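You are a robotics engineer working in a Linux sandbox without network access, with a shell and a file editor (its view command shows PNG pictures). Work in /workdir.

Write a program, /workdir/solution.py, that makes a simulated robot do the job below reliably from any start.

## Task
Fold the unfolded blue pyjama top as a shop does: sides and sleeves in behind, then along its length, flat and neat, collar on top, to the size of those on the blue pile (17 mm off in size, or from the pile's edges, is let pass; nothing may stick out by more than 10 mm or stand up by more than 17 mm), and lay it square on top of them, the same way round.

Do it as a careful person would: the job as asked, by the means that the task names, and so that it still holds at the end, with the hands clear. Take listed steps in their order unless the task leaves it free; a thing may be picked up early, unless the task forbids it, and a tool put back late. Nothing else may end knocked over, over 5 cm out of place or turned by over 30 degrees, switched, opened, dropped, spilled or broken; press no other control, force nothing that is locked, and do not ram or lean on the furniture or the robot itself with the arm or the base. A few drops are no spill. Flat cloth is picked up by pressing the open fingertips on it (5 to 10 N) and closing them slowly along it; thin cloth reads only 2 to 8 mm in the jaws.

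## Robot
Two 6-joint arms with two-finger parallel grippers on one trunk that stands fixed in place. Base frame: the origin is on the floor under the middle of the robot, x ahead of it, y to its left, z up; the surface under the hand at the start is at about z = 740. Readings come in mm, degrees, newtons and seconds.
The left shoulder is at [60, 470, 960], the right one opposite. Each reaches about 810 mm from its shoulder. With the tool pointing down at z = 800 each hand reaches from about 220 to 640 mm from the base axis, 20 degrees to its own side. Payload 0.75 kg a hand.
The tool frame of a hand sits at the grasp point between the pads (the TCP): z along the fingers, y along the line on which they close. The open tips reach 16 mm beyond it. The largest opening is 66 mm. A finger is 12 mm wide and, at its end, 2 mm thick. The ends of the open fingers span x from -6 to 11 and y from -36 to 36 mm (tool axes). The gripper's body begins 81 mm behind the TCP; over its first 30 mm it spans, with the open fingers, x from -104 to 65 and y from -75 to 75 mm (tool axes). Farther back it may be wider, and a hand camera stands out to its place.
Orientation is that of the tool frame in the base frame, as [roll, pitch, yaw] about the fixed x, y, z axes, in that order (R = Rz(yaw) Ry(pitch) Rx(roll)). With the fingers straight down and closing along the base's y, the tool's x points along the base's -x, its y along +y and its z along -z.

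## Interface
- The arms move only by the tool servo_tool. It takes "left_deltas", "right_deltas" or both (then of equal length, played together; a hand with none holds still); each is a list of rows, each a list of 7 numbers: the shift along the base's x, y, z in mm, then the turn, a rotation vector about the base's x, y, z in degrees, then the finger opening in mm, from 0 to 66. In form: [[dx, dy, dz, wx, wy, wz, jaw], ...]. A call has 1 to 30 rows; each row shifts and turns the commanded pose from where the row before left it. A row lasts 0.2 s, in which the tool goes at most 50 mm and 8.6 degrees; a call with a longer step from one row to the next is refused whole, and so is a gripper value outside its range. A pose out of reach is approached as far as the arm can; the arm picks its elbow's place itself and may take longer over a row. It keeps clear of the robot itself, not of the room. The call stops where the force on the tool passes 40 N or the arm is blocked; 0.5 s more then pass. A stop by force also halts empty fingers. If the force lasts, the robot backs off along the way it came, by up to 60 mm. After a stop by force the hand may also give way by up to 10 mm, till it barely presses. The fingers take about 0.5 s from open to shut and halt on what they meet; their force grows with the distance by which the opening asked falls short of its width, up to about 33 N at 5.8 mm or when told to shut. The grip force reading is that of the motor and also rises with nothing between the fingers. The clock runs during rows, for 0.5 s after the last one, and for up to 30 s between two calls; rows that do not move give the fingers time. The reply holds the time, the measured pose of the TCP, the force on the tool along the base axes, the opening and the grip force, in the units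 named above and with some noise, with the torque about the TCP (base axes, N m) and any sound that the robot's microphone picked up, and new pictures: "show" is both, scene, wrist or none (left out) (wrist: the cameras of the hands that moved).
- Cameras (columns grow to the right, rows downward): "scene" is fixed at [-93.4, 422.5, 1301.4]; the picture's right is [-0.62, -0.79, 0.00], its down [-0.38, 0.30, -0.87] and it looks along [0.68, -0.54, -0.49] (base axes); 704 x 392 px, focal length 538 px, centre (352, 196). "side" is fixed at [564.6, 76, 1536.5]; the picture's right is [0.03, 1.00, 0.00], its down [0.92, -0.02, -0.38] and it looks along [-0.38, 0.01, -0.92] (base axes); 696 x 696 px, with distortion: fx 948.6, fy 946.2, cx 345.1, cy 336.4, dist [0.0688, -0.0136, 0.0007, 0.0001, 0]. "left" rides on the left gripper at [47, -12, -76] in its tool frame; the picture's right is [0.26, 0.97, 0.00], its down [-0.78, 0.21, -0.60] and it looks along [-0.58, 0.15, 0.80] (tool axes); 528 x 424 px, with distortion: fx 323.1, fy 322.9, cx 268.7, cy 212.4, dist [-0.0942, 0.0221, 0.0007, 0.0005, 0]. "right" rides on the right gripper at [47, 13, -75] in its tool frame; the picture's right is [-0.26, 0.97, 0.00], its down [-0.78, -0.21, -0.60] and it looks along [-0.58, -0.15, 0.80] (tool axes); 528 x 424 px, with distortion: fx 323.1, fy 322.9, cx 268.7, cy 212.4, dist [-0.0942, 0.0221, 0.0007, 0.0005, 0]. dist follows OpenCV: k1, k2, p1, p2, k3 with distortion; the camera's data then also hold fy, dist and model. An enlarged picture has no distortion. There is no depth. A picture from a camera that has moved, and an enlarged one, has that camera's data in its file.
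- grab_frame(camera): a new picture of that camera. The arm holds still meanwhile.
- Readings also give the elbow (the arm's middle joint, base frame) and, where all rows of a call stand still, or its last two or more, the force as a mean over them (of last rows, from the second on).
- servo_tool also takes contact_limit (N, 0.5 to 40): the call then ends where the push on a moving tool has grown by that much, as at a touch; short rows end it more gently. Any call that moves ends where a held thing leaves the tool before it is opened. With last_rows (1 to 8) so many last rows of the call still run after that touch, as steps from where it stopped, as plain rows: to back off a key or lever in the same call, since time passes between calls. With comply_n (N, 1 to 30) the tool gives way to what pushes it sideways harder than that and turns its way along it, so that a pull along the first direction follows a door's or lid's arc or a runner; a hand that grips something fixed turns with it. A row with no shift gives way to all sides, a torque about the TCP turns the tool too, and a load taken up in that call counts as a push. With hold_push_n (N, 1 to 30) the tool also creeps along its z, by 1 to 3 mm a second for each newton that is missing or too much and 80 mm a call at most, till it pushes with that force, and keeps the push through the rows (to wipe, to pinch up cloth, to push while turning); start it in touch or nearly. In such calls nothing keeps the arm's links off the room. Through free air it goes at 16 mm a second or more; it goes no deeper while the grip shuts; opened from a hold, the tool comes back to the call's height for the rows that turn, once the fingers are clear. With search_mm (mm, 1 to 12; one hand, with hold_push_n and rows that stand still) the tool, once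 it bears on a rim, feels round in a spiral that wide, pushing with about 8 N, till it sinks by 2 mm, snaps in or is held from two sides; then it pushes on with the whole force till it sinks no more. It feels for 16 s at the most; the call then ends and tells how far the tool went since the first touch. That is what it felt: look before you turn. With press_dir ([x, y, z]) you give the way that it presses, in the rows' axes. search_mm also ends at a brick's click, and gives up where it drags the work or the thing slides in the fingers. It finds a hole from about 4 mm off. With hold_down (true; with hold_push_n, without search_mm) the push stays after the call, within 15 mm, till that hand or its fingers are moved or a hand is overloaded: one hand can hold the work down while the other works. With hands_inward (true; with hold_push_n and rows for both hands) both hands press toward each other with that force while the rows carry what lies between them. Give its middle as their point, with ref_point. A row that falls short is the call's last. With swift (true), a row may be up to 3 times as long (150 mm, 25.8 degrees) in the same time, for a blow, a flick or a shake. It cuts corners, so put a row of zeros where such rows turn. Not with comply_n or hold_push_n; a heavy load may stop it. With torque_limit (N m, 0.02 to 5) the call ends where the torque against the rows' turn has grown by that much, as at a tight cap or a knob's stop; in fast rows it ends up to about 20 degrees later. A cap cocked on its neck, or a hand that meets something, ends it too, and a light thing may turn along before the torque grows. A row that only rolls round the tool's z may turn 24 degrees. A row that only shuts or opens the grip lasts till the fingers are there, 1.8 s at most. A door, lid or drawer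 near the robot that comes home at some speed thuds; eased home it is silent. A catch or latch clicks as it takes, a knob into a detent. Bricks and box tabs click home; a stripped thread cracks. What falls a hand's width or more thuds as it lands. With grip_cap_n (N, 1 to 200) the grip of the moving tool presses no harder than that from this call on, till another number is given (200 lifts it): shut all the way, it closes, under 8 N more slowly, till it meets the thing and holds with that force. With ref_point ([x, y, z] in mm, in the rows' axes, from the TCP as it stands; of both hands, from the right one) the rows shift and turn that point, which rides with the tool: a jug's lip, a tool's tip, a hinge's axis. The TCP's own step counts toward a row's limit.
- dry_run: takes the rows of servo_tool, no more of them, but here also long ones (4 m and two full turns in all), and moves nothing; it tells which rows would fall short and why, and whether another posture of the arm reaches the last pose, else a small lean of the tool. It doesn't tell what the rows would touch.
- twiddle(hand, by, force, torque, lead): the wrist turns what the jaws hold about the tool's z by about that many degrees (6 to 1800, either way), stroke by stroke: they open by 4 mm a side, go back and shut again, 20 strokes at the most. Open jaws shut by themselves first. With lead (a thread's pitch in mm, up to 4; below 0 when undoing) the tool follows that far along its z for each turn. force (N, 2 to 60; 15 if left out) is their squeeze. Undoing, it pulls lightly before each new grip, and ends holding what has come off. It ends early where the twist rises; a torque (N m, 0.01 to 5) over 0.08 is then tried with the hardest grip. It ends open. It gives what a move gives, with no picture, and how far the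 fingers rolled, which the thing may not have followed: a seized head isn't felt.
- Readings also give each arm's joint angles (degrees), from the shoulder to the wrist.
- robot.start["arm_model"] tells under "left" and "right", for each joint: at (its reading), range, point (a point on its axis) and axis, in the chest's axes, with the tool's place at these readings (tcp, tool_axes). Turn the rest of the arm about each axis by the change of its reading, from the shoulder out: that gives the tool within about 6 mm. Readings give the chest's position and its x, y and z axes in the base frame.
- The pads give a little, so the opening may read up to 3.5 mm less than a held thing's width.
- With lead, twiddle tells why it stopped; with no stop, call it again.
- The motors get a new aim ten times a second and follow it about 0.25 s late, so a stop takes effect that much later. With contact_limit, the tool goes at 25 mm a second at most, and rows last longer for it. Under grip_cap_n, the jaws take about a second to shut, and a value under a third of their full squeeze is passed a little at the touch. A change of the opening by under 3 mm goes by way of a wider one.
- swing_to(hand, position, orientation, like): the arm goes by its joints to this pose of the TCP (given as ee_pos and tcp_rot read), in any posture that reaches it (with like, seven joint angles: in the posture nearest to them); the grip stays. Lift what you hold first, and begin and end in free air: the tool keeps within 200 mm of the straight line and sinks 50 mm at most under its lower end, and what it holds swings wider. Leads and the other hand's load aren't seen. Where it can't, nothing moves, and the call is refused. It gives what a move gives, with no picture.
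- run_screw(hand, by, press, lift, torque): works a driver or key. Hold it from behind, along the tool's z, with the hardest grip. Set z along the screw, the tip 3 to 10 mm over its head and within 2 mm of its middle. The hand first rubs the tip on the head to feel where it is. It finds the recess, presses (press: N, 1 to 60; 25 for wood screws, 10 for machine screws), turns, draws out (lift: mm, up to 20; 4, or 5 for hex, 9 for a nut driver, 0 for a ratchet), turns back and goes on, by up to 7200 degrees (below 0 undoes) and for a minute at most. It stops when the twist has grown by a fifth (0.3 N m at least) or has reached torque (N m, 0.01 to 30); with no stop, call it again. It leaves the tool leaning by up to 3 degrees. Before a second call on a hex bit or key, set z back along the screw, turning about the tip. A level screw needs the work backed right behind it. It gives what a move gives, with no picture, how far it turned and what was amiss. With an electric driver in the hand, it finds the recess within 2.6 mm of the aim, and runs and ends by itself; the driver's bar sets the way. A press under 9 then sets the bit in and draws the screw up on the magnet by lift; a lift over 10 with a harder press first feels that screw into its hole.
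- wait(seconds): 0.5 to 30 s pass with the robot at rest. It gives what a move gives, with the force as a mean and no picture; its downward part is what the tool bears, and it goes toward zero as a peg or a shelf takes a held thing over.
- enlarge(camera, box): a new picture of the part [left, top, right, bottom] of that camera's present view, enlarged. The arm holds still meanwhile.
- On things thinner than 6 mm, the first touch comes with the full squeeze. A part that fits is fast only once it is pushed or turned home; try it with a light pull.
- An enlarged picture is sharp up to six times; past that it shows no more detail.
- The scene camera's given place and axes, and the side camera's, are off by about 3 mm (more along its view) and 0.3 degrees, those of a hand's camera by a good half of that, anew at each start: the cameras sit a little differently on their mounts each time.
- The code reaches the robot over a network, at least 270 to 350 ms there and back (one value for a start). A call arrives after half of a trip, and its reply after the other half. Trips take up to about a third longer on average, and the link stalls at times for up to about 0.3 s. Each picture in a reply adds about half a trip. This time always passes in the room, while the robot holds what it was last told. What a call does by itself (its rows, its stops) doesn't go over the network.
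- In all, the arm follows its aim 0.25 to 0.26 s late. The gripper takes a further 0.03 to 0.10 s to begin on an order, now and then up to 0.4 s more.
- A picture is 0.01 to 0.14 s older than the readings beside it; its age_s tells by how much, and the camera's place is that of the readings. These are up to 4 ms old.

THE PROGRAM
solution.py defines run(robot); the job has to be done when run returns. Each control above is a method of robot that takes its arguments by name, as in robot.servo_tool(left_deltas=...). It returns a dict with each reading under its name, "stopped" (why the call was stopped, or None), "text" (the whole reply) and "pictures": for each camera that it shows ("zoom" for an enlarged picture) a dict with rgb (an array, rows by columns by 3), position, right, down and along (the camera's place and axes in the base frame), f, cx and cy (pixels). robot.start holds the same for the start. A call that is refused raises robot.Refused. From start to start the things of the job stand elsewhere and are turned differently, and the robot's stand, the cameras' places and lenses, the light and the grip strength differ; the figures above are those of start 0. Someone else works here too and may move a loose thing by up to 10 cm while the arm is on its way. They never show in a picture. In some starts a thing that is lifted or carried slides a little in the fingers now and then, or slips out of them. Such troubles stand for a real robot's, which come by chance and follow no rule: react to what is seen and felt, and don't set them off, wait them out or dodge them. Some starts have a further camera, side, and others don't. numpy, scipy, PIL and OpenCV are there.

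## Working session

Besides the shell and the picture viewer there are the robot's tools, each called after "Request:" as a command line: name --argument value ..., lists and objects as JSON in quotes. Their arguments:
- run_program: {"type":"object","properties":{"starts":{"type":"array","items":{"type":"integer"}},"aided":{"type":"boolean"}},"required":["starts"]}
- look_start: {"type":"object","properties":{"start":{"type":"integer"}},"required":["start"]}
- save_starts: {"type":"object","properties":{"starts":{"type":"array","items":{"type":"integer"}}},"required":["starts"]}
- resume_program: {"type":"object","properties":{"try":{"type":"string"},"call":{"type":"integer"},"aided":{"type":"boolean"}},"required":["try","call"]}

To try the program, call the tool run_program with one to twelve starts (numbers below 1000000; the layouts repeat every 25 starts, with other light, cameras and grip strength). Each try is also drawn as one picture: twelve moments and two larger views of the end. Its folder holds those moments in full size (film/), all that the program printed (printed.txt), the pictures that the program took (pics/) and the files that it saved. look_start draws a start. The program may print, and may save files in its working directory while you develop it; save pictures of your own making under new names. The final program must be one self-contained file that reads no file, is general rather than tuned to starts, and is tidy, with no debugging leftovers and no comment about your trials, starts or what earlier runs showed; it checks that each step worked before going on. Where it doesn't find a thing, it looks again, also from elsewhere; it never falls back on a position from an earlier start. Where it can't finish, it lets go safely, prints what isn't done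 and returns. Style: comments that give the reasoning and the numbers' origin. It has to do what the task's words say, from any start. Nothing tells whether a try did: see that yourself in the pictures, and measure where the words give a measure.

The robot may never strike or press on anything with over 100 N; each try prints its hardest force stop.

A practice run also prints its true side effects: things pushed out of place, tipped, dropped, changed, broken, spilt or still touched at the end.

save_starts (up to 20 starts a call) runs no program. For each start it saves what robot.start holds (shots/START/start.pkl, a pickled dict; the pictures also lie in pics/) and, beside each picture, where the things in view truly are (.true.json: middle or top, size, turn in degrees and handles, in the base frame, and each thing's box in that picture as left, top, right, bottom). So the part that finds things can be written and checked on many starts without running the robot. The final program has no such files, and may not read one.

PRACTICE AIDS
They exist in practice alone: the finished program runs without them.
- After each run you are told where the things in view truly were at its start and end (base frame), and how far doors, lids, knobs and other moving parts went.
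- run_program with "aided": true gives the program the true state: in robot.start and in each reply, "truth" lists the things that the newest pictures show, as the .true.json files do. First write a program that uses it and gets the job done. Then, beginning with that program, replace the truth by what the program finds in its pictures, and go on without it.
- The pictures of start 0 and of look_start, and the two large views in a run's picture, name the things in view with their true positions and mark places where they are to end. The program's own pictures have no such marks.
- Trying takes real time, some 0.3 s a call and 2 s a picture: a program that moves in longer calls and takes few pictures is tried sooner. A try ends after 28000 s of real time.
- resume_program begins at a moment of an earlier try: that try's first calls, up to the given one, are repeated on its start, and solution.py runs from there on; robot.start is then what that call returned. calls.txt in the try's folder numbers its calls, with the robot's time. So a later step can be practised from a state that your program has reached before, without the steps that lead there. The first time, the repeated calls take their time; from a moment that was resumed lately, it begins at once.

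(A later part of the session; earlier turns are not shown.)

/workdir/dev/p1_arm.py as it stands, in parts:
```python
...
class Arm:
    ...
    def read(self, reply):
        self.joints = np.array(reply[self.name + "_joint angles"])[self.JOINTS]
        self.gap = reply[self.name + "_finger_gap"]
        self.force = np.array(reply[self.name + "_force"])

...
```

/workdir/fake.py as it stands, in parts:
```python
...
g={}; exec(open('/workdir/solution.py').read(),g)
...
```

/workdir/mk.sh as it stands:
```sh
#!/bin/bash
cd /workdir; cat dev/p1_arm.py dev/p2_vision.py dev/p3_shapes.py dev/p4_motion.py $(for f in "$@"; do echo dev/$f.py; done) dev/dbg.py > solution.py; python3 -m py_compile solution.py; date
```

```bash
cd /workdir; cat dev/p2_vision.py dev/p3_shapes.py
```

```text
# ---------------------------------------------------------------- seeing

class View:
    """A picture, the place of its camera, and the points where blue cloth borders on the table."""

    def __init__(self, picture, camera, arm=None):
        self.camera, self.arm = camera, arm
        self.rgb = picture["rgb"]
        self.lens = np.array([[picture["f"], 0, picture["cx"]], [0, picture.get("fy", picture["f"]), picture["cy"]],
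                              [0, 0, 1.0]])
        self.dist = np.array(picture.get("dist", np.zeros(5)), float)
        self.given = (np.array(picture["position"], float),
                      np.array([picture["right"], picture["down"], picture["along"]], float).T)
        if arm is not None:     # keep a hand camera's place in the tool's frame
            self.joints = arm.joints
            tcp, axes, _ = arm.forward(self.joints)
            self.given = (axes.T @ (self.given[0] - tcp), axes.T @ self.given[1])

    def segment(self, cast):
        """Sort the pixels; cast is the ratio of blue to red that this camera gives to white."""
        smooth = cv2.GaussianBlur(self.rgb.astype(np.float32), (0, 0), 0.9)
        red, blue = smooth[..., 0] * cast, smooth[..., 2]
        # The cloth has 1.73 times as much blue as red and the table as much of each; the
        # robot's black parts stay under 58 of 255.
        self.lit = smooth.max(axis=2) > 58
        self.cloth = cv2.morphologyEx(((blue > 1.32 * red) & self.lit).astype(np.uint8), cv2.MORPH_OPEN,
                                      np.ones((3, 3), np.uint8))
        self.bare = self.lit & (blue < 1.2 * red)
        contours = [c[:, 0] for c in cv2.findContours(self.cloth, cv2.RETR_LIST, cv2.CHAIN_APPROX_NONE)[0]
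                    if len(c) > 60]
        pixels = np.vstack([c[::3] for c in contours] + [np.zeros((0, 2))]).astype(np.float32)
        along = np.vstack([(np.roll(c, -3, 0) - np.roll(c, 3, 0))[::3] for c in contours] + [np.zeros((0, 2))])
        outward = np.c_[-along[:, 1], along[:, 0]] / np.maximum(np.linalg.norm(along, axis=1), 1e-6)[:, None]
        self.edge = self.outward = np.zeros((0, 3))
        if len(pixels) == 0:
            return
        # Across a true edge the surplus of blue falls to nothing while red rises; where a
        # finger hides the cloth, red falls too. The edge is where half of the surplus is gone.
        steps = np.arange(-4.0, 5.1, 1.0)
        probe = (pixels[:, None] + steps[:, None] * outward[:, None]).astype(np.float32)
        surplus, reds = (cv2.remap(layer, probe, None, cv2.INTER_LINEAR, borderValue=0) for layer in (blue - red, red))
        inside, outside = surplus[:, :2].mean(axis=1), surplus[:, -2:].mean(axis=1)
        good = (inside > 15) & (outside < 0.35 * inside)
        good &= (reds[:, -2:].min(axis=1) > 1.1 * reds[:, :2].mean(axis=1)) & (reds[:, 0] > 0)
        good &= reds.min(axis=1) > 0.55 * reds[:, 0]
        level = (surplus - outside[:, None]) / np.maximum(inside - outside, 1.0)[:, None]
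        shift = steps[0] - 0.5 + np.clip(2.0 * level - 0.5, 0.0, 1.0).sum(axis=1)
        if good.any():
            pixels = (pixels + shift[:, None] * outward)[good]
            self.edge = self.rays(pixels)
            self.outward = self.rays(pixels + outward[good]) - self.edge

    def rays(self, pixels):
        """Directions through pixels, in the camera's axes."""
        flat = cv2.undistortPoints(np.asarray(pixels, float).reshape(-1, 1, 2), self.lens, self.dist)[:, 0]
        return np.c_[flat, np.ones(len(flat))]

    def place(self, mount):
        """Put the camera where it truly is, given the error of its mount (a shift and a turn)."""
        self.origin, self.axes = self.given[0] + mount[:3], turn(mount[3:]) @ self.given[1]
        self.frame = np.eye(3)
        if self.arm is not None:
            self.tcp, self.frame, self.jacobian = self.arm.forward(self.joints + self.arm.offset)
            self.origin, self.axes = self.tcp + self.frame @ self.origin, self.frame @ self.axes

    def on_plane(self, rays, height):
        """Where rays meet a level plane, and their course for each mm of height."""
        ways = rays @ self.axes.T
        drift = ways / np.minimum(ways[:, 2:], -1e-3)
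        return self.origin + drift * (height - self.origin[2]), drift

    def sample(self, layer, points):
        """A layer of the picture at points of the room; 0 where they are out of view."""
        local = (points - self.origin) @ self.axes
        depth = np.maximum(local[..., 2], 1e-3)
        x, y = local[..., 0] / depth, local[..., 1] / depth
        r2 = np.minimum(x * x + y * y, 4.0)
        k1, k2, p1, p2, _ = self.dist
        grow = 1 + k1 * r2 + k2 * r2 * r2
        u = self.lens[0, 0] * (x * grow + 2 * p1 * x * y + p2 * (r2 + 2 * x * x)) + self.lens[0, 2]
        v = self.lens[1, 1] * (y * grow + 2 * p2 * x * y + p1 * (r2 + 2 * y * y)) + self.lens[1, 2]
        grid = np.clip(np.stack([u, v], axis=-1), -9.0, 9999.0).astype(np.float32)
        grid[r2 >= 4.0] = -9.0
        return cv2.remap(layer, grid, None, cv2.INTER_LINEAR, borderValue=0)


def place_points(points, pose):
    """Points of a thing's own frame in the base frame; pose is x, y and the turn in degrees."""
    points = np.array(points, float)
    points[..., :2] = points[..., :2] @ turn(pose[2] * UP)[:2, :2].T + pose[:2]
    return points


def own_points(points, pose):
    return (np.asarray(points, float)[..., :2] - pose[:2]) @ turn(pose[2] * UP)[:2, :2]


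def nearest_side(ground, drift, outward, polygon, use=None):
    """For each ray the nearest side of an anticlockwise polygon that faces the same way as its edge.

    A ray meets the table at ground and lies drift farther on for each mm of height.
    Gives the side, how far along it the ray passes, its outward normal and the distance.
    """
    sides = np.roll(polygon, -1, axis=0) - polygon
    heights, sides = polygon[:, 2] + sides[:, 2] / 2, sides[:, :2]
    normals = np.c_[sides[:, 1], -sides[:, 0]] / np.linalg.norm(sides, axis=1)[:, None]
    offsets = ground[:, None] + drift[:, None] * heights[:, None] - polygon[:, :2]
    share = np.clip((offsets * sides).sum(axis=2) / (sides * sides).sum(axis=1), 0.0, 1.0)
    distance = np.linalg.norm(offsets - share[..., None] * sides, axis=2)
    distance[outward @ normals.T < 0.7 * np.linalg.norm(outward, axis=1)[:, None]] = 1e4
    if use is not None:
        distance[:, ~use] = 1e4
    side, each = distance.argmin(axis=1), np.arange(len(ground))
    return side, share[each, side], normals[side], distance[each, side]


class Eyes:
    """Takes pictures and fits outlines to them, and with the outlines the errors of arms and cameras."""

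    # How far off each thing may be: a joint's reading in degrees, a camera's mount in mm and degrees.
    JOINT_SPREAD = [1.0, 0.8, 1.0, 2.5, 2.0, 2.0]
    HAND_MOUNT_SPREAD = [1.5, 1.5, 1.5, 0.25, 0.25, 0.25]
    FIXED_MOUNT_SPREAD = [3.0, 3.0, 5.0, 0.3, 0.3, 0.3]

    def __init__(self, start, arms):
        self.arms = arms
        self.cameras = list(start["pictures"])
        self.slots, spread = {}, []
        for key, values in ([((name, "joints"), self.JOINT_SPREAD) for name in arms]
                            + [((c, "mount"), self.HAND_MOUNT_SPREAD if c in arms else self.FIXED_MOUNT_SPREAD)
                               for c in self.cameras] + [("table", [2.0])]):
            self.slots[key] = slice(len(spread), len(spread) + len(values))
            spread += values
        self.errors = np.zeros(len(spread))
        self.certainty = np.diag(np.array(spread) ** -2.0)
        self.cast = {}
        for camera, picture in start["pictures"].items():      # the white table is the reddest thing in view
            pixels = cv2.GaussianBlur(picture["rgb"].astype(np.float32), (0, 0), 1.5).reshape(-1, 3)
            grey = pixels[np.abs(np.log((pixels[:, 2] + 1) / (pixels[:, 0] + 1))) < 0.3]
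            white = grey[grey[:, 0] > np.percentile(grey[:, 0], 93)]
            self.cast[camera] = float(np.median(white[:, 2] / white[:, 0]))

    @property
    def table(self):
        return 740.0 + float(self.errors[self.slots["table"]][0])

    def views(self, reply):
        found = []
        for camera, picture in reply["pictures"].items():
            view = View(picture, camera, self.arms.get(camera))
            view.segment(self.cast[camera])
            found.append(view)
        self.place(found)
        return found

    def place(self, views):
        for name, arm in self.arms.items():
            arm.offset = self.errors[self.slots[name, "joints"]].copy()
        for view in views:
            view.place(self.errors[self.slots[view.camera, "mount"]])

    def plan(self, views, points):
        """For a grid of points: 1 where the views show cloth, -1 where bare table, 0 where neither."""
        votes = sum(v.sample(v.cloth.astype(np.float32) - v.bare, points) for v in views)
        return np.clip(votes, -1.0, 1.0)

    def fit(self, views, outline, guess, spread, gates=(25, 12, 6, 4, 3), calibrate=False, use=None):
        """Fit the numbers of outline(numbers), corners with their heights over the table, to the views' edges.

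        Gauss-Newton; edge points farther off than the gate of a round are left out.
        With calibrate, the errors of arms and cameras are fitted along and kept.
        Gives the numbers, their standard errors and the edge points that were matched.
        """
        guess, count = np.array(guess, float), len(self.errors)
        numbers, known = guess.copy(), self.errors.copy()
        free = slice(0 if calibrate else count, None)
        for gate in gates:
            self.place(views)
            polygon = outline(numbers)
            moves = np.stack([(outline(numbers + 0.01 * e) - polygon) / 0.01 for e in np.eye(len(numbers))], axis=-1)
            normal = np.diag(np.r_[np.zeros(count), np.array(spread, float) ** -2.0])
            normal[:count, :count] = self.certainty
            pull = normal @ np.r_[known - self.errors, guess - numbers]
            matched = [np.zeros((0, 4))]
            for view in views:
                ground, drift = view.on_plane(view.edge, self.table)
                outward = view.on_plane(view.edge + view.outward, self.table)[0] - ground
                side, share, n, distance = nearest_side(ground[:, :2], drift[:, :2], outward[:, :2], polygon, use)
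                near = distance < gate
                if near.sum() < 5:
                    continue
                ground, drift, outward, side, share, n = (a[near] for a in (ground, drift, outward, side, share, n))
                after = (side + 1) % len(polygon)
                points = ground + drift * (polygon[side, 2] * (1 - share) + polygon[after, 2] * share)[:, None]
                miss = ((points - polygon[side])[:, :2] * n).sum(axis=1)
                # How the miss changes when the ray is shifted, then when the camera is shifted and turned.
                slope = np.c_[n, -(n * drift[:, :2]).sum(axis=1)]
                rows = np.zeros((len(miss), len(pull)))
                twist = np.radians(np.cross(points - view.origin, slope))
                rows[:, self.slots[view.camera, "mount"]] = np.c_[slope @ view.frame, twist @ view.frame]
                if view.arm is not None:
                    twist = np.radians(np.cross(points - view.tcp, slope))
                    rows[:, self.slots[view.camera, "joints"]] = np.c_[slope, twist] @ view.jacobian
                rows[:, self.slots["table"]] = -slope[:, 2:]
                moved = moves[side] * (1 - share)[:, None, None] + moves[after] * share[:, None, None]
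                rows[:, count:] = -(moved * slope[..., None]).sum(axis=1)
                # A point is good to about a pixel, and to the cloth's thickness where seen at a slant. Its
                # neighbours share its error, so a picture counts as no more than 40 independent points.
                error2 = 0.5 + (outward * outward).sum(axis=1) * 0.5 + 2.0 * slope[:, 2] ** 2
                weight = (1 - (distance[near] / gate) ** 2) ** 2 / error2 * min(0.4, 40.0 / len(miss))
                normal += rows.T @ (rows * weight[:, None])
                pull -= rows.T @ (miss * weight)
                matched.append(np.c_[points[:, :2], side, miss])
            covariance = np.linalg.inv(normal[free, free])
            step = covariance @ pull[free]
            numbers += step[-len(numbers):]
            if calibrate:
                self.errors += step[:count]
        if calibrate:
            self.certainty = np.linalg.inv(covariance[:count, :count])
        self.place(views)
        return numbers, np.sqrt(np.diag(covariance))[-len(numbers):], np.vstack(matched)


# ---------------------------------------------------------------- the top's shape

# The left half of a short-sleeved top, in its own frame: the origin is the middle of the hem and
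# the collar lies toward -x. Hem corner, armpit, the cuff's two ends (the outer one is blunt),
# shoulder, the collar's foot and tip, and the neckline. The fit scales it to the top that is seen.
HALF_TOP = np.array([(0, 166), (-263, 166), (-247, 202.5), (-339, 260), (-348, 251), (-381, 196.5), (-410, 140),
                     (-440, 64), (-451, 53), (-438, 32), (-434, 0)], float)
FLAT_HEIGHT = 4.0       # of the flat top's edge over the table


def top_outline(numbers):
    """numbers: x, y, turn, and by how many percent the top is longer and wider than HALF_TOP."""
    whole = np.vstack([HALF_TOP, HALF_TOP[-2::-1] * [1, -1]])
    return place_points(np.c_[whole * (1 + numbers[3:5] / 100.0), np.full(len(whole), FLAT_HEIGHT)], numbers)


def table_grid(height, cell, x=(100.0, 800.0), y=(-560.0, 720.0)):
    xs, ys = np.meshgrid(np.arange(*x, cell), np.arange(*y, cell), indexing="ij")
    return np.dstack([xs, ys, np.full_like(xs, height)])


def search_top(eyes, views):
    """A rough pose of the flat top: its shape is slid and turned over the plan of the table."""
    cell, reach = 8.0, 44
    grid = table_grid(eyes.table + FLAT_HEIGHT, cell)
    plan = np.pad(eyes.plan(views, grid), reach)
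    best = (-np.inf, None)
    for angle in range(-180, 180, 5):
        hem = 225.0 * heading(angle)[:2]
        corners = top_outline(np.r_[hem, angle, 0, 0])[:, 1::-1] / cell + reach
        shape = cv2.fillPoly(np.zeros((2 * reach + 1,) * 2, np.float32), [np.round(corners).astype(np.int32)], 1.0)
        rim = cv2.dilate(shape, np.ones((9, 9), np.uint8)) - shape
        score = cv2.matchTemplate(plan, shape - rim, cv2.TM_CCORR)
        row, column = np.unravel_index(score.argmax(), score.shape)
        if score[row, column] > best[0]:
            best = (score[row, column], np.r_[grid[row, column, :2] + hem, angle])
    return best[1]


ROLL_HEIGHT = 11.0      # a fold rolls to about twice this height, and is widest half-way up


def shoulder_line(half_width):
    """How far from the hem the shoulder's edge lies at this distance from the middle."""
    return float(np.interp(half_width, HALF_TOP[7:4:-1, 1], HALF_TOP[7:4:-1, 0]))


def strip_outline(numbers):
    """The top with its sides folded in: x, y, turn, then the half-widths at hem, middle and shoulder, left and right."""
    halves = []
    for side, (hem, middle, shoulder) in ((1, numbers[3:6]), (-1, numbers[6:9])):
        half = np.array([(0, hem - 30, FLAT_HEIGHT), (0, hem, ROLL_HEIGHT), (-200, middle, ROLL_HEIGHT),
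                         (shoulder_line(shoulder), shoulder, ROLL_HEIGHT)]
                        + [(u, v, FLAT_HEIGHT) for u, v in HALF_TOP[7:]])
        halves.append(half * [1, side, 1])
    return place_points(np.vstack([halves[0], halves[1][-2::-1]]), numbers)


def packet_outline(numbers, base=0.0):
    """A folded top, its collar toward +x: x, y and turn of its middle, length and width."""
    half, side = numbers[3] / 2, numbers[4] / 2
    return place_points([(half, side, base + 10), (-half, side, base + 16), (-half, -side, base + 16),
                         (half, -side, base + 10)], numbers)
```

```bash
cd /workdir; cat dev/p4_motion.py dev/e7.py dev/dbg.py
```

```text
# ---------------------------------------------------------------- moving

class Rig:
    """The robot with its two arms and its eyes."""

    def __init__(self, robot):
        self.robot = robot
        self.left, self.right = Arm("left", robot.start), Arm("right", robot.start)
        self.arms = [self.left, self.right]
        self.eyes = Eyes(robot.start, {arm.name: arm for arm in self.arms})

    def take(self, reply):
        if "left_joint angles" in reply:
            for arm in self.arms:
                arm.read(reply)
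        return self.eyes.views(reply)

    def grab(self, *cameras):
        return [view for camera in cameras if camera in self.eyes.cameras
                for view in self.take(self.robot.grab_frame(camera=camera))]

    @staticmethod
    def paths(ways, pace):
        """One pose a row through each arm's waypoints (tip, axes, jaw); the arms pass them together."""
        paths = {arm: [] for arm in ways}
        now = {arm: (*arm.aim, arm.jaw) for arm in ways}
        for k in range(max(len(way) for way in ways.values())):
            goals = {arm: way[min(k, len(way) - 1)] for arm, way in ways.items()}
            spins = {arm: turn_of(goals[arm][1] @ now[arm][1].T) for arm in ways}
            count = int(np.ceil(max(max(np.linalg.norm(goals[arm][0] - now[arm][0]) / pace,
                                        np.linalg.norm(spins[arm]) / 7.0, 1.0) for arm in ways) - 0.05))
            for arm, (tip, _, jaw) in goals.items():
                tip0, axes0, jaw0 = now[arm]
                paths[arm] += [(tip0 + (tip - tip0) * s, turn(spins[arm] * s) @ axes0, jaw)
                               for s in np.arange(1, count + 1) / count]
            now = goals
        return paths

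    def move(self, ways, pace=42.0, show="none", rest=0, gain=0.5):
        """Go through the waypoints at pace mm a row, rest for some rows, and give the views asked for."""
        swift = pace > 50.0
        paths = {arm: path + path[-1:] * rest for arm, path in self.paths(ways, pace).items()}
        rows = {arm: arm.rows(path, 3.0 if swift else 1.0) for arm, path in paths.items()}
        count = len(next(iter(rows.values())))
        for first in range(0, count, 30):
            reply = self.robot.servo_tool(show=show if first + 30 >= count else "none", swift=swift,
                                          **{arm.name + "_deltas": r[first:first + 30] for arm, r in rows.items()})
            views = self.take(reply)
            if reply["stopped"]:
                for arm in ways:
                    arm.reset_command()
                raise Trouble("a move was stopped: " + reply["stopped"])
        for arm in ways if gain else ():
            arm.learn(gain)
        return views

    def press(self, paths, force, show="none"):
        """Follow one (shift, jaw) a row while the tools press down with this force."""
        rows = {arm.name + "_deltas": [[*np.asarray(shift, float).tolist(), 0.0, 0.0, 0.0, float(jaw)]
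                                       for shift, jaw in path] for arm, path in paths.items()}
        views = self.take(self.robot.servo_tool(hold_push_n=force, press_dir=[0, 0, -1], show=show, **rows))
        for arm, path in paths.items():
            # The robot has sunk the command by itself: some 2 mm for each newton, the joints being soft.
            place = arm.command[0] + sum(shift for shift, _ in path)
            place[2] = arm.forward(arm.joints + arm.bias)[0][2] - 2.0 * force
            arm.command, arm.aim, arm.jaw = (place, arm.command[1]), arm.pose(), float(path[-1][1])
            arm.drag[1], arm.unsure = 1.0, True
        return views

def P(*a): return np.array(a,float)
def within_reach(arm,tip,axes,reach=590):
    d=tip-arm.shoulder; az=angle_of(d)
    for lean in np.arange(0,60,1.):
        R=turn(lean*heading(az-90))@axes
        if np.linalg.norm(d-216*R[:,2])<reach: break
    return R
def calibrate(rig):
    V=rig.V0
    for l,r in (((P(270,120,1150),tool(-15,0,0)),(P(270,-160,1150),tool(15,0,0))),
                ((P(330,130,860),tool(-50,0,0)),(P(330,-190,860),tool(50,0,0))),
                ((P(430,130,900),tool(-20,-15,0)),(P(430,-190,900),tool(20,-15,0)))):
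        V+=rig.move({rig.left:[(*l,66)],rig.right:[(*r,66)]},show='wrist',rest=1)
    g=search_top(rig.eyes,V)
    n,sd,m=rig.eyes.fit(V,top_outline,np.r_[g,0,0],[50,50,10,.4,.4],gates=(60,60,45,30,20,12,8,5,4,3,3),calibrate=True)
    SPY.say('top',n,sd,len(m),m[:,3].std(),'table',rig.eyes.table,rig.left.offset,rig.right.offset)
    for a in rig.arms: a.aim=a.pose()
    return n
def survey(rig,x=330,y=190,z=1020):
    V=rig.move({a:[(P(x,a.side*y,z),tool(-a.side*35,10,-a.side*90),66)] for a in rig.arms},show='both',rest=1)
    return V+rig.grab('side')
def grip_pose(p,c,R,w):
    """tip point with the inner finger over p and the outer one on p's level; the finger axis outward"""
    y=R[:,1]*np.sign(R[:,1]@c)
    return p+(w/2+1)*np.r_[y[:2],-y[2]],y
def pinch(rig,grips,w,top=0,force=6):
    """grips: arm -> (inner finger point, outward, axes)"""
    G={a:grip_pose(*g,w) for a,g in grips.items()}
    z0={a:max(8,9+top+w*y[2]) for a,(m,y) in G.items()}
    SPY.tag='down'; rig.move({a:[(G[a][0]+UP*z0[a],g[2],w)] for a,g in grips.items()},pace=15,rest=1,gain=.5 if top==0 else 0)
    n=7+int(max(z0.values())/3-2)
    SPY.tag='press'; rig.press({a:[((G[a][0]-a.pose()[0])*[.8,.8,0]*(i==0),w) for i in range(n)] for a in grips},force,show='wrist')
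    k=4
    SPY.tag='close'; rig.press({a:[(G[a][1]*[-1,-1,1]*w/2/k,w*(1-i/k)) for i in range(1,k+1)] for a in grips},force,show='wrist')
    return [a for a in grips if a.gap>.6]
def slide(rig,pose,v):
    T=rig.eyes.table; goal=np.r_[max(v['hem'],pose[0]+5),v['y'],0,pose[3:]]
    def at(a,s,z=0):
        p=place_points([v['pu'],a.side*(v['pv']+2*s),T+z],pose+(goal-pose)*s); return p
    R={a:within_reach(a,max((at(a,0),at(a,1)),key=lambda p:np.linalg.norm(p-a.shoulder)),tool(0),580) for a in rig.arms}
    SPY.tag='reach'; rig.move({a:[(at(a,0,45),R[a],0),(at(a,0,12),R[a],0)] for a in rig.arms},rest=1)
    k=int(max(np.linalg.norm(at(a,1)-at(a,0)) for a in rig.arms)/14)+1
    SPY.tag='slide'; rig.press({a:[((at(a,1)-at(a,0))/k*(i>=6),0) for i in range(6+k)] for a in rig.arms},v['pf'])
    SPY.tag='off'; rig.move({a:[(a.aim[0]+UP*35,R[a],0)] for a in rig.arms})
    SPY.tag='survey0'; V=survey(rig)
    n,sd,m=rig.eyes.fit(V,top_outline,goal,[15,15,4,.01,.01],gates=(40,25,15,10,6,4)); SPY.say('squared',n,sd,len(m),m[:,3].std())
    return n
def take_sleeves(rig,pose,v):
    T=rig.eyes.table; w=v['bite']+15
    def grips(pose): return {a:(place_points([-337,a.side*(260-v['bite']),T],pose),heading(pose[2]+a.side*90),tool(pose[2])) for a in rig.arms}
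    SPY.tag='hover'
    V=rig.move({a:[(p+c*w/2+UP*h,R,w) for h in (100,45)] for a,(p,c,R) in grips(pose).items()},show='wrist',rest=1)
    g=grips(pose)
    for a in rig.arms:
        use=np.zeros(21,bool); use[:6]=True; use=use if a.side>0 else np.r_[use[-2::-1],False]
        n,sd,m=rig.eyes.fit([x for x in V if x.arm is a],top_outline,pose,[4,4,1,.01,.01],gates=(15,10,6,4),use=use)
        SPY.say('  refit',grips(n)[a][0]-g[a][0],len(m)); g[a]=grips(n)[a]
    held=pinch(rig,g,w)
    if len(held)<2: raise Trouble('pinch failed')
def fold_sides(rig,pose,v):
    T=rig.eyes.table; gv=260-v['bite']-2
    def at(pose,a,u,vv,z): return place_points([u,a.side*vv,T+z],pose)
    for a in (rig.right,rig.left):
        L=gv-v['vc']
        def wp(s):
            du=np.interp(s,[0,.2,.5,.8,1],[0,.3*v['bulge'],v['bulge'],v['bulge'],0])+np.interp(s,[.8,1],[0,v['du']])
            p=at(pose,a,-337+du,v['vc']+L*np.cos(np.pi*s),8+10*s+v['peak']*L*np.sin(np.pi*s)*(1-.3*abs(np.cos(np.pi*s))))
            return (p,within_reach(a,p,tool(pose[2])),0)
        SPY.tag='over'; rig.move({a:[wp(s) for s in v['ss']]},pace=40 if len(v['ss'])>5 else 150,show='wrist')
        SPY.tag='over2'; rig.move({a:[wp(s) for s in (.9,1)]},pace=20,rest=1)
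        p,R=a.aim; d=heading(pose[2]-a.side*90)
        SPY.tag='open'; rig.move({a:[(p+d*12,R,30)]},pace=6,rest=1)
        SPY.tag='up'; rig.move({a:[(p+d*14+UP*45,R,30),(P(330,a.side*220,900),tool(-a.side*35,10,-a.side*90),66)]},pace=40)
    return pose
def see_strip(rig,pose,V):
    n,sd,m=rig.eyes.fit(V,strip_outline,np.r_[pose[:3],[95]*6],[10,10,3]+[15]*6,gates=(30,20,12,8,5,4)); SPY.say('strip',n,sd,len(m),m[:,3].std())
    return n
def half(rig,strip,v):
    T=rig.eyes.table; bite=v['hbite']; w=bite+v['hout']
    def hand(a,yaw,pitch=0,twist=0): return turn(pitch*heading(yaw-90))@tool(yaw+a.side*(90-twist),v["hlean"],yaw-a.side*90)
    g={}; own={}; tp=v['tip']; tw=v['twist']
    for a,hw in ((rig.left,strip[5]),(rig.right,strip[8])): own[a]=P(shoulder_line(hw)+bite,a.side*(hw-v['hin']),T)
    arms=list(own)
    def first(a): return turn(-a.side*tw*UP)@hand(a,strip[2],tp)
    for a in arms: g[a]=(place_points(own[a],strip),heading(strip[2]+180),first(a))
    SPY.tag='hover2'; rig.move({a:[(grip_pose(*g[a],w)[0]+UP*h,g[a][2],w) for h in (110,50)] for a in arms},show='wrist',rest=1)
    held=pinch(rig,g,w,top=14,force=7)
    if len(held)<len(arms): raise Trouble('pinch 2 failed')
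    def at(a,pose,u,z,pitch=0,twist=0): return (place_points([u,own[a][1],T+z],pose),hand(a,pose[2],pitch,twist),0)
    u0=np.mean([o[0] for o in own.values()]); H=v['H']; pt=v['pitch']
    SPY.tag='raise'; V=rig.move({a:[(at(a,strip,u0,35)[0],first(a),0),at(a,strip,u0-v['back']*.5,H*.8,pt,25),at(a,strip,u0-v['back'],H,pt,25)] for a in arms},pace=35,show='both',rest=1)
    rig.grab('side')
    use=np.zeros(15,bool); use[[0,1,12,13,14]]=True
    def hem_outline(n): return strip_outline(np.r_[n,strip[3:]])
    guess=strip[:3]-np.r_[(v['back']+.45*H)*heading(strip[2])[:2],0]
    hem,sd,m=rig.eyes.fit(V,hem_outline,guess,[40,8,2],gates=(60,60,40,20,12,8,5,4),use=use); SPY.say('hem',hem,guess,sd,len(m),np.bincount(m[:,2].astype(int)))
    ue=-(451+u0)-8-v['d']; ur=own_points(np.mean([a.aim[0] for a in arms],axis=0),hem)[0]
    ap=v['apex']
    knots=np.array([(ur,H),(-240,ap),((ue-240)/2+20,45+(ap-45)*.72),(ue-4,45)])
    arc=np.r_[0,np.cumsum(np.linalg.norm(np.diff(knots,axis=0),axis=1))]
    from scipy.interpolate import CubicSpline
    sp=CubicSpline(arc/arc[-1],knots); ss=np.maximum(1-np.arange(2,-1,-1)*v['step']/arc[-1],.1)
    SPY.tag='flip'; rig.move({a:[at(a,hem,*sp(s),pt*(1-s),25*(1-s)) for s in ss] for a in arms},pace=150,show='both',gain=.7)
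    SPY.tag='lay'; rig.move({a:[at(a,hem,ue,v['layz'])] for a in arms},pace=15,show='wrist',rest=1,gain=0)
    d=heading(hem[2]); o=bite+15
    SPY.tag='open2'; rig.move({a:[(a.aim[0]+d*o*v['sweep'],a.aim[1],min(o,66))] for a in arms},pace=8,rest=1,show='wrist',gain=0)
    SPY.tag='up2'; rig.move({a:[(a.aim[0]+d*8+UP*60,a.aim[1],a.jaw)] for a in arms},pace=25)
    return hem
def pile_views(rig,pile,tag):
    a=rig.left; SPY.tag=tag; V=[]
    for p,R in ((place_points([-10,-20,1120],pile),tool(pile[2],-17,pile[2])),(place_points([-50,-10,930],pile),tool(pile[2]))):
        V+=rig.move({a:[(p,R,66)]},show='wrist',rest=1)
    return V
def profile(rig,pose,z,tag):
    SPY.tag=tag; R=tool(pose[2]+90,45,pose[2]+90)
    rig.move({rig.right:[(place_points([0,-260,z+80],pose),R,66),(place_points([0,-230,z],pose),R,66)]},show='wrist',rest=1)
def carry(rig,pk,pile,v):
    a=rig.left; T=rig.eyes.table; bite=v['cbite']; lean=v['clean']; l=np.radians(lean); cu=v['cu']
    w=min((bite+14)/np.cos(l),66); gv=pk[4]/2-bite
    g=(place_points([cu,gv,T],pk),heading(pk[2]+90),tool(pk[2],lean,pk[2]-90))
    SPY.tag='hover3'; rig.move({a:[(grip_pose(*g,w)[0]+UP*h,g[2],w) for h in (110,55)],rig.right:[(P(280,-300,1000),tool(35),66)]},show='wrist',rest=1)
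    if not pinch(rig,{a:g},w,top=22,force=8): raise Trouble('pinch 3 failed')
    def at(pose,vv,z,du=0): return (place_points([cu+du,vv,T+z],pose),tool(pose[2],lean,pose[2]-90),0)
    H=v['cH']; H1=v['cH1']
    SPY.tag='hang'; rig.move({a:[at(pk,gv,30),at(pk,gv+5,H1)]},pace=30,show='both')
    SPY.tag='bring'; rig.move({a:[at(pile,-165,H1),at(pile,-70,H)]},pace=40)
    way=[at(pile,gv-55+p[0],42+p[1],*p[2:]) for p in v['way']]
    SPY.tag='lay3'; rig.move({a:way},pace=v['cpace'],show='both',rest=1,gain=0)
    d=heading(pile[2]+90)
    SPY.tag='open3'; rig.move({a:[(a.aim[0]+d*v['out'],a.aim[1],50)]},pace=10,rest=2,show='wrist')
    SPY.tag='up3'; rig.move({a:[(a.aim[0]+d*12+UP*70,a.aim[1],50)]},pace=25)
BASE=dict(bite=26,hem=690,pu=-170,pv=125,pf=4,vc=91,du=-20,bulge=5,peak=.6,ss=np.arange(1,9)/10,hbite=25,hout=16,hin=15,hlean=22,tip=14,twist=10,H=120,back=70,pitch=18,apex=150,step=140,d=8,layz=28,sweep=.3,
  cbite=35,clean=20,cu=5,cH=150,cH1=110,cpace=25,out=20,way=[(0,108),(45,70),(68,30),(70,24)])
SW=(.2,.5,.8)
DROP80=[(10,108),(55,80)]; DROP110=[(28,110)]; BACK=[(0,108),(50,70),(85,30),(80,16),(62,14)]; WIG=[(0,108),(45,70),(70,30),(70,20,14),(70,16,-14),(70,12,10),(68,10,0)]
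VAR={107:dict(),
 118:dict(way=DROP80,out=5,apex=120),
 124:dict(way=DROP110,out=5,ss=SW),
 101:dict(way=BACK,ss=SW,peak=.9,apex=170),
 110:dict(way=WIG,apex=120,tip=20),
 114:dict(cu=25,ss=SW,peak=.45,hbite=30),
 100:dict(cu=25,way=DROP80,out=5,apex=100,hin=22),
 120:dict(cH=120,cH1=95,way=[(10,75),(55,55),(70,24)],tip=8,sweep=0),
 102:dict(cH=120,cH1=95,way=[(10,75),(62,60)],out=5,cu=15,ss=SW,du=-12,vc=90),
 123:dict(way=DROP80,out=5,cbite=45,cu=15,layz=36,hbite=21),
}
def main(robot):
    rig=Rig(robot); rig.V0=rig.eyes.views(robot.start); v=dict(BASE,**VAR[robot.num])
    t=max([t for t in robot.start['truth'] if t['name'].startswith('folded')],key=lambda t:t['centre'][2]); pile=P(*t['centre'][:2],t['yaw']+90)
    pose=calibrate(rig)
    v['y']=min(0,pile[1]-95/np.cos(np.radians(pile[2]))+np.tan(np.radians(pile[2]))*(353-pile[0])-303)
    pose=slide(rig,pose,v)
    take_sleeves(rig,pose,v)
    pose=fold_sides(rig,pose,v)
    SPY.tag='survey1'; strip=see_strip(rig,pose,survey(rig))
    hem=half(rig,strip,v)
    SPY.tag='survey2'; V=survey(rig,x=330)
    pk,sd,m=rig.eyes.fit(V,packet_outline,np.r_[place_points([-108,0],hem),hem[2],216,190],[25,10,4,15,15],gates=(40,30,20,12,8,5)); SPY.say('packet',pk,sd,len(m))
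    carry(rig,pk,pile,v)
    pile_views(rig,pile,'pile1'); rig.grab('scene')


import os, pickle, time, traceback
np.set_printoptions(precision=1, suppress=True, linewidth=200)
class Spy:
    """development only: logs calls and views"""
    def __init__(s, robot):
        s.r=robot; s.start=robot.start; s.Refused=robot.Refused; s.f=open('log.txt','w'); s.t0=time.time(); s.tag=''; s.views=[]; s.truths=[]; s.joints=[]; s.last=robot.start; s.n=0
        s.num=int(os.getcwd().split('start')[-1].split('_')[0]) if 'start' in os.getcwd() else 0
    def say(s,*a): print(*a,file=s.f,flush=True)
    def __getattr__(s,name):
        def f(**kw):
            s.last=getattr(s.r,name)(**kw); s.n+=1; s.kw=kw; s.name=name; return s.last
        return f
def spy_on(robot):
    global SPY
    SPY=Spy(robot); take=Rig.take
    def take2(rig,reply):
        v=take(rig,reply); s=SPY
        import sys
        fr=sys._getframe(1); names=[]
        while fr and len(names)<1:
            if fr.f_code.co_name not in('move','press','grab','<listcomp>','take2'): names.append(fr.f_code.co_name)
            fr=fr.f_back
        line=f"#{s.n} {reply.get('time_s',0):.1f}s rt{time.time()-s.t0:.0f} {names[0]} {s.tag}"
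        for a in rig.arms:
            if a.name+'_deltas' in getattr(s,'kw',{}):
                s.joints.append(dict(n=s.n,tag=s.tag,arm=a.name,q=a.joints.copy(),cmd=a.command,qc=a.inverse(*a.command,a.joints)[0],drag=a.drag.copy(),bias=a.bias.copy(),unsure=a.unsure,press='hold_push_n' in s.kw,F=a.force,T=reply.get(a.name+'_wrist_torque'),J=a.forward(a.joints)[2]))
                p,R=a.pose(); line+=f" | {a.name[0]} {p} e={p-a.aim[0]} F={a.force} gap={a.gap}"
        if reply.get('stopped'): line+=' STOP '+reply['stopped'][:80]
        if s.name!='grab_frame': s.say(line)
        for w in v: s.views.append((s.n,s.tag or names[0],w))
        for t in reply.get('truth') or []:
            if t['name'].startswith('unf') and getattr(s,'lt',None)!=t.get('own_corners'):
                s.lt=t.get('own_corners'); s.say('   truth',np.array(t['own_corners']).astype(int).tolist(),'neck',t['neck'],'top',t['top_z'],'open',t['lies_open'])
            s.truths.append((s.n,s.tag,t))
        s.rig=rig
        return v
    Rig.take=take2
    return SPY
def spy_save():
    s=SPY
    if not hasattr(s,'rig'): return
    s.rig.eyes.place([w for _,_,w in s.views])
    pickle.dump(dict(joints=s.joints,truths=s.truths,errors=s.rig.eyes.errors,certainty=s.rig.eyes.certainty,cast=s.rig.eyes.cast,extra=getattr(s,'__dict__').get('extra'),
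       views=[dict(n=n,tag=t,camera=w.camera,rgb=w.rgb,origin=w.origin,axes=w.axes,lens=w.lens,dist=w.dist,given=w.given,joints=getattr(w,'joints',None)) for n,t,w in s.views]),open('log.pkl','wb'))
def run(robot):
    spy=spy_on(robot)
    try: main(spy)
    except Exception: spy.say(traceback.format_exc()); print(traceback.format_exc()[-300:])
    finally: spy_save()
```

```bash
cd /workdir; cat fake.py; cat tr.py; cat shw.py; cat pv.py; cat sheet.py; cat tmpl.py; ls runs | tail -15; df -h /workdir | tail -1
```

```text
# dry check of a program against a perfect arm (pictures are the start's)
import pickle,sys,os,numpy as np
from scipy.spatial.transform import Rotation as Rot
g={}; exec(open('/workdir/solution.py').read(),g)
class Fake:
    class Refused(Exception): pass
    def __init__(s,i):
        s.start=pickle.load(open(f'/workdir/shots/{i%25}/start.pkl','rb')); s.A={h:g['Arm'](h,s.start) for h in('left','right')}; s.cur=dict(s.start); s.P={}; sys.path.insert(0,'/workdir'); o=os.getcwd(); os.chdir('/workdir'); from tmpl import truth; s.start['truth']=truth(i%25)[1]; os.chdir(o)
    def pic(s,c):
        p=dict(s.start['pictures'][c])
        if c in s.A:
            a=s.A[c]; v=g['View'](p,c,g['Arm'](c,s.start)); t,R,_=a.forward(a.joints); v.origin=t+R@v.given[0]; v.axes=R@v.given[1]
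            p.update(position=v.origin,right=v.axes[:,0],down=v.axes[:,1],along=v.axes[:,2])
        else: v=g['View'](p,c); v.origin,v.axes=v.given
        import cv2
        sys.path.insert(0,'/workdir'); os_=os.getcwd(); os.chdir('/workdir'); from tmpl import truth; sh,pl,hem,u,_=truth(int(sys.argv[1])%25); os.chdir(os_)
        h,w=p['rgb'].shape[:2]; U,V=np.meshgrid(np.arange(w),np.arange(h)); Q=v.on_plane(v.rays(np.c_[U.ravel(),V.ravel()]),744)[0]
        tex=np.zeros((2000,2000,3),np.uint8); tex[:]=(150,150,155)
        cv2.fillPoly(tex,[np.int32((g['top_outline'](np.r_[hem,g['angle_of'](u),0,0])[:,:2]+1000)*16)],(85,120,152),cv2.LINE_AA,4)
        p['rgb']=cv2.remap(tex,np.clip(Q[:,:2]+1000,0,1999).reshape(h,w,2).astype('f4'),None,cv2.INTER_LINEAR); return p
    def servo_tool(s,show='none',swift=False,**kw):
        pics={}; s.cur=dict(s.cur)
        for h,a in s.A.items():
            for r in kw.get(h+'_deltas',[]):
                assert np.linalg.norm(r[:3])<=50*(1+2*swift) and np.linalg.norm(r[3:6])<=8.6*(1+2*swift) and 0<=r[6]<=66 and len(kw[h+'_deltas'])<=30,r
                a.command=(a.command[0]+r[:3],g['turn'](np.array(r[3:6]))@a.command[1]); q,e=a.inverse(*a.command,a.joints)
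                if e>1: print('unreachable',h,a.command[0],e)
                if np.abs(q-a.joints).max()>(30 if not swift else 60): print('jump',h,a.command[0],q-a.joints)
                a.joints=q; s.cur[h+'_finger_gap']=max(3,r[6])
            s.cur[h+'_joint angles']=np.insert(a.joints,2,0)
            if h+'_deltas' in kw and show in('wrist','both'): pics[h]=s.pic(h)
        s.cur['time_s']+=.8+.2*max(len(kw.get(h+'_deltas',[])) for h in s.A); s.cur['pictures']=pics; return s.cur
    def grab_frame(s,camera): return dict(pictures={camera:s.pic(camera)})
    def dry_run(s,**kw): return dict(text='')
d=f'/tmp/fake_start{sys.argv[1]}'; os.makedirs(d,exist_ok=True); os.chdir(d); g['run'](Fake(int(sys.argv[1])))
# tr.py run tags starts: truth after given tags, and lines starting with given words
import sys,re
run,tags=sys.argv[1],sys.argv[2].split(',')
for s in sys.argv[3:]:
    L=open(f'/workdir/runs/{run}_start{s}/log.txt').read().split('\n'); out=[]; last=''; 
    for i,l in enumerate(L):
        if l.strip().startswith('truth'): last=l
        w=l.split()
        if not w: continue
        if w[0] in tags: out.append(w[0]+' '+re.sub(r'\s+',' ',l[l.index('['):l.index(']')+1]))
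        if l[0]=='#' and len(w)>4 and w[4] in tags:
            t=L[i+1] if L[i+1].strip().startswith('truth') else last
            out.append(w[4]+' '+('gap '+','.join(re.findall(r'gap=([0-9.]+)',l)) if w[4]=='close' else t[9:].replace(', ',',').replace('.0','').split(' open')[0]))
    print(s,' | '.join(out))
# shw.py run tag camera starts...: top-down pictures
import sys
from plan import *; from sheet import sheet
def pick(run,s,tag,cam,k=-1):
    d,l=L(f'{run}_start{s}'); v=[v for v in l['views'] if v['tag']==tag and v['camera']==cam]
    return asp(v[k]) if v else None
def lab(im,t): im=np.ascontiguousarray(im); cv2.putText(im,str(t),(40,40),0,.8,(255,0,0),2); return im
if __name__=='__main__':
    run,tag,cam=sys.argv[1:4]; ims=[]
    for s in sys.argv[4:]:
        for c in cam.split(','):
            p=pick(run,s,tag,c.upper().lower())
            if p: ims.append(lab(td(p,z=750,s=1.1,x=(190,740),y=(-220,220)) if c.islower() else p['rgb'],s))
    sheet(ims,cols=min(4,len(ims)) if cam.islower() else 3,**(dict(w=400,h=500) if cam.islower() else {}))
from shw import *
from tmpl import truth
def own(p,pose,z,r=(150,130),s=.5):
    U,V=np.meshgrid(np.arange(r[0],-r[0],-s),np.arange(r[1],-r[1],-s),indexing='ij')
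    c,sn=np.cos(np.radians(pose[2])),np.sin(np.radians(pose[2]))
    P=np.stack([pose[0]+U*c-V*sn,pose[1]+U*sn+V*c,np.full_like(U,z)],-1)
    uv,d=geo.proj(p,P); im=cv2.remap(p['rgb'],uv[...,0].astype('f4'),uv[...,1].astype('f4'),cv2.INTER_LINEAR)
    cv2.rectangle(im,(int((r[1]-94.5)/s),int((r[0]-114.5)/s)),(int((r[1]+94.5)/s),int((r[0]+114.5)/s)),(255,255,0),1)
    return im
def pilepose(s):
    t=truth(int(s)%25)[1][0]; return np.r_[t['centre'][:2],t['yaw']+90]
if __name__=='__main__':
    ims=[]
    for k in (0,1):
      for s in (107,110,124):
        ims.append(lab(own(pick('009',s,'pile0','left',k),pilepose(s),776),s))
    sheet(ims,cols=3,w=440,h=508)
import sys, cv2, numpy as np, glob
def sheet(files,out='pics/a.png',cols=3,w=528,h=424,gamma=0.75):
    ims=[]
    for f in files:
        im=cv2.imread(f) if isinstance(f,str) else f[:,:,::-1]
        k=min(w/im.shape[1],h/im.shape[0]); im=cv2.resize(im,None,fx=k,fy=k,interpolation=cv2.INTER_AREA if k<1 else cv2.INTER_CUBIC)
        im=(255*(im/255.)**gamma).astype(np.uint8)
        c=np.zeros((h,w,3),np.uint8); c[:im.shape[0],:im.shape[1]]=im[:h,:w]
        if isinstance(f,str): cv2.putText(c,f.split('/')[-1][:-4],(4,16),0,.55,(0,255,255),1)
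        ims.append(c)
    while len(ims)%cols: ims.append(np.zeros((h,w,3),np.uint8))
    cv2.imwrite(out,np.vstack([np.hstack(ims[i:i+cols]) for i in range(0,len(ims),cols)]))
if __name__=='__main__':
    d=glob.glob(f'/workdir/runs/{sys.argv[1]}*')[0]
    sheet([f for n in sys.argv[2:] for f in sorted(glob.glob(f'{d}/pics/{n}*.png'))])
from geo import *
import json,glob
def truth(i):
    th={}
    for f in glob.glob(f'shots/{i}/pics/*.true.json'):
        for t in json.load(open(f))['things']: th[(t['name'],tuple(t['centre']))]=t
    sh=[t for t in th.values() if t['name'].startswith('unf')][0]
    pl=sorted([t for t in th.values() if t['name'].startswith('fold')],key=lambda t:-t['centre'][2])
    c=np.array(sh['own_corners'])[:,:2]; hem=(c[0]+c[1])/2
    v=(c[0]-c[1])+(c[3]-c[2]); v/=np.linalg.norm(v); u=np.array([v[1],-v[0]])
    return sh,pl,hem,u,v
if __name__=='__main__':
    S=[]
    for i in range(25):
        sh,pl,hem,u,v=truth(i); p=load(i)['pictures']['side']
        U,V=np.meshgrid(np.arange(30,-480,-.5),np.arange(290,-290,-.5),indexing='ij')
        P=hem+U[...,None]*u+V[...,None]*v
        uv,d=proj(p,np.dstack([P,np.full_like(U,743)]))
        im=cv2.remap(p['rgb'],uv[...,0].astype('f4'),uv[...,1].astype('f4'),cv2.INTER_LINEAR).astype('f4')
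        im[im.max(2)<70]=np.nan; S.append(im)
        if i<5: print([(np.round((np.array(q)[:2]-hem)@u),np.round((np.array(q)[:2]-hem)@v)) for q in sh['own_corners']+[sh['neck']]])
    m=np.nan_to_num(np.nanmedian(np.array(S),0)).astype(np.uint8).copy()
    for g in range(0,-480,-50): cv2.line(m,(0,(30-g)*2),(1160,(30-g)*2),(255,255,0),1); cv2.putText(m,str(g),(2,(30-g)*2-2),0,.5,(255,0,0),1)
    for g in range(-250,260,50): cv2.line(m,((290-g)*2,0),((290-g)*2,1020),(255,255,0),1); cv2.putText(m,str(g),((290-g)*2+2,14),0,.5,(255,0,0),1)
    cv2.imwrite('pics/a.png',m[:,:,::-1])
009_start114
009_start118
009_start120
009_start123
009_start124
010_start100
010_start101
010_start102
010_start107
010_start110
010_start114
010_start118
010_start120
010_start123
010_start124
/dev/vda        252G  4.1G   78G   5% /
```

```bash
cd /workdir; sed -i 's/hlean=22,tip=14,twist=10/hlean=17,tip=10,twist=15/; s/110:dict(way=WIG,apex=120,tip=20)/110:dict(way=WIG,apex=120,tip=13)/; s/tip=8,sweep=0/tip=6,sweep=0/' dev/e7.py; ./mk.sh e7; for s in 107 110 102; do echo == $s; timeout 250 python3 fake.py $s | cut -c1-150 | head -12; done
```

```text
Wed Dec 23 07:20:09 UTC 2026
== 107
== 110
unreachable left [ 287.  -121.5  777.3] 2.9566386874573394
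unreachable left [ 287.  -121.5  777.3] 2.9566386874595936
== 102
unreachable left [562.9  31.2 811.8] 56.28892225392323
unreachable left [562.9  31.2 811.8] 55.748505494818794
unreachable left [562.9  31.2 811.8] 55.55402680899015
unreachable left [562.9  31.2 811.8] 55.47790677965045
unreachable left [562.9  31.2 811.8] 55.44767749993988
unreachable left [562.9  31.2 811.8] 55.4356353933114
unreachable left [562.9  31.2 811.8] 55.4308343891935
unreachable left [562.9  31.2 811.8] 55.428919805018445
unreachable left [562.9  31.2 811.8] 55.42815622015277
unreachable left [563.6  25.1 809.6] 119.5952530423218
unreachable left [564.2  19.  807.3] 94.75871323841812
unreachable left [564.9  12.9 805.1] 97.77515763779051
```

```bash
cd /workdir; python3 - <<'E'
s=open('fake.py').read()
s=s.replace("cv2.fillPoly(tex,[np.int32((g['top_outline'](np.r_[hem,g['angle_of'](u),0,0])","pose=g['SPY'].__dict__.get('goal',np.r_[hem,g['angle_of'](u),0,0])\n        cv2.fillPoly(tex,[np.int32((g['top_outline'](pose)")
s=s.replace("print('unreachable',h,a.command[0],e)","print('unreachable',g['SPY'].tag,h,a.command[0],e,q)").replace("print('jump',h,a.command[0],q-a.joints)","print('jump',g['SPY'].tag,h,a.command[0],q-a.joints)")
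open('fake.py','w').write(s)
s=open('dev/e7.py').read()
s=s.replace("SPY.tag='off';","SPY.goal=goal; SPY.tag='off';")
open('dev/e7.py','w').write(s)
E
./mk.sh e7; for s in 107 110 102 123; do echo == $s; timeout 250 python3 fake.py $s | cut -c1-150 | head -8; done
```

```text
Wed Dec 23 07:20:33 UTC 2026
== 107
jump up left [329.9 -30.1 845.8] [ -2.1 -18.   30.4   0.5 -15.   -6.4]
== 110
== 102
== 123
```

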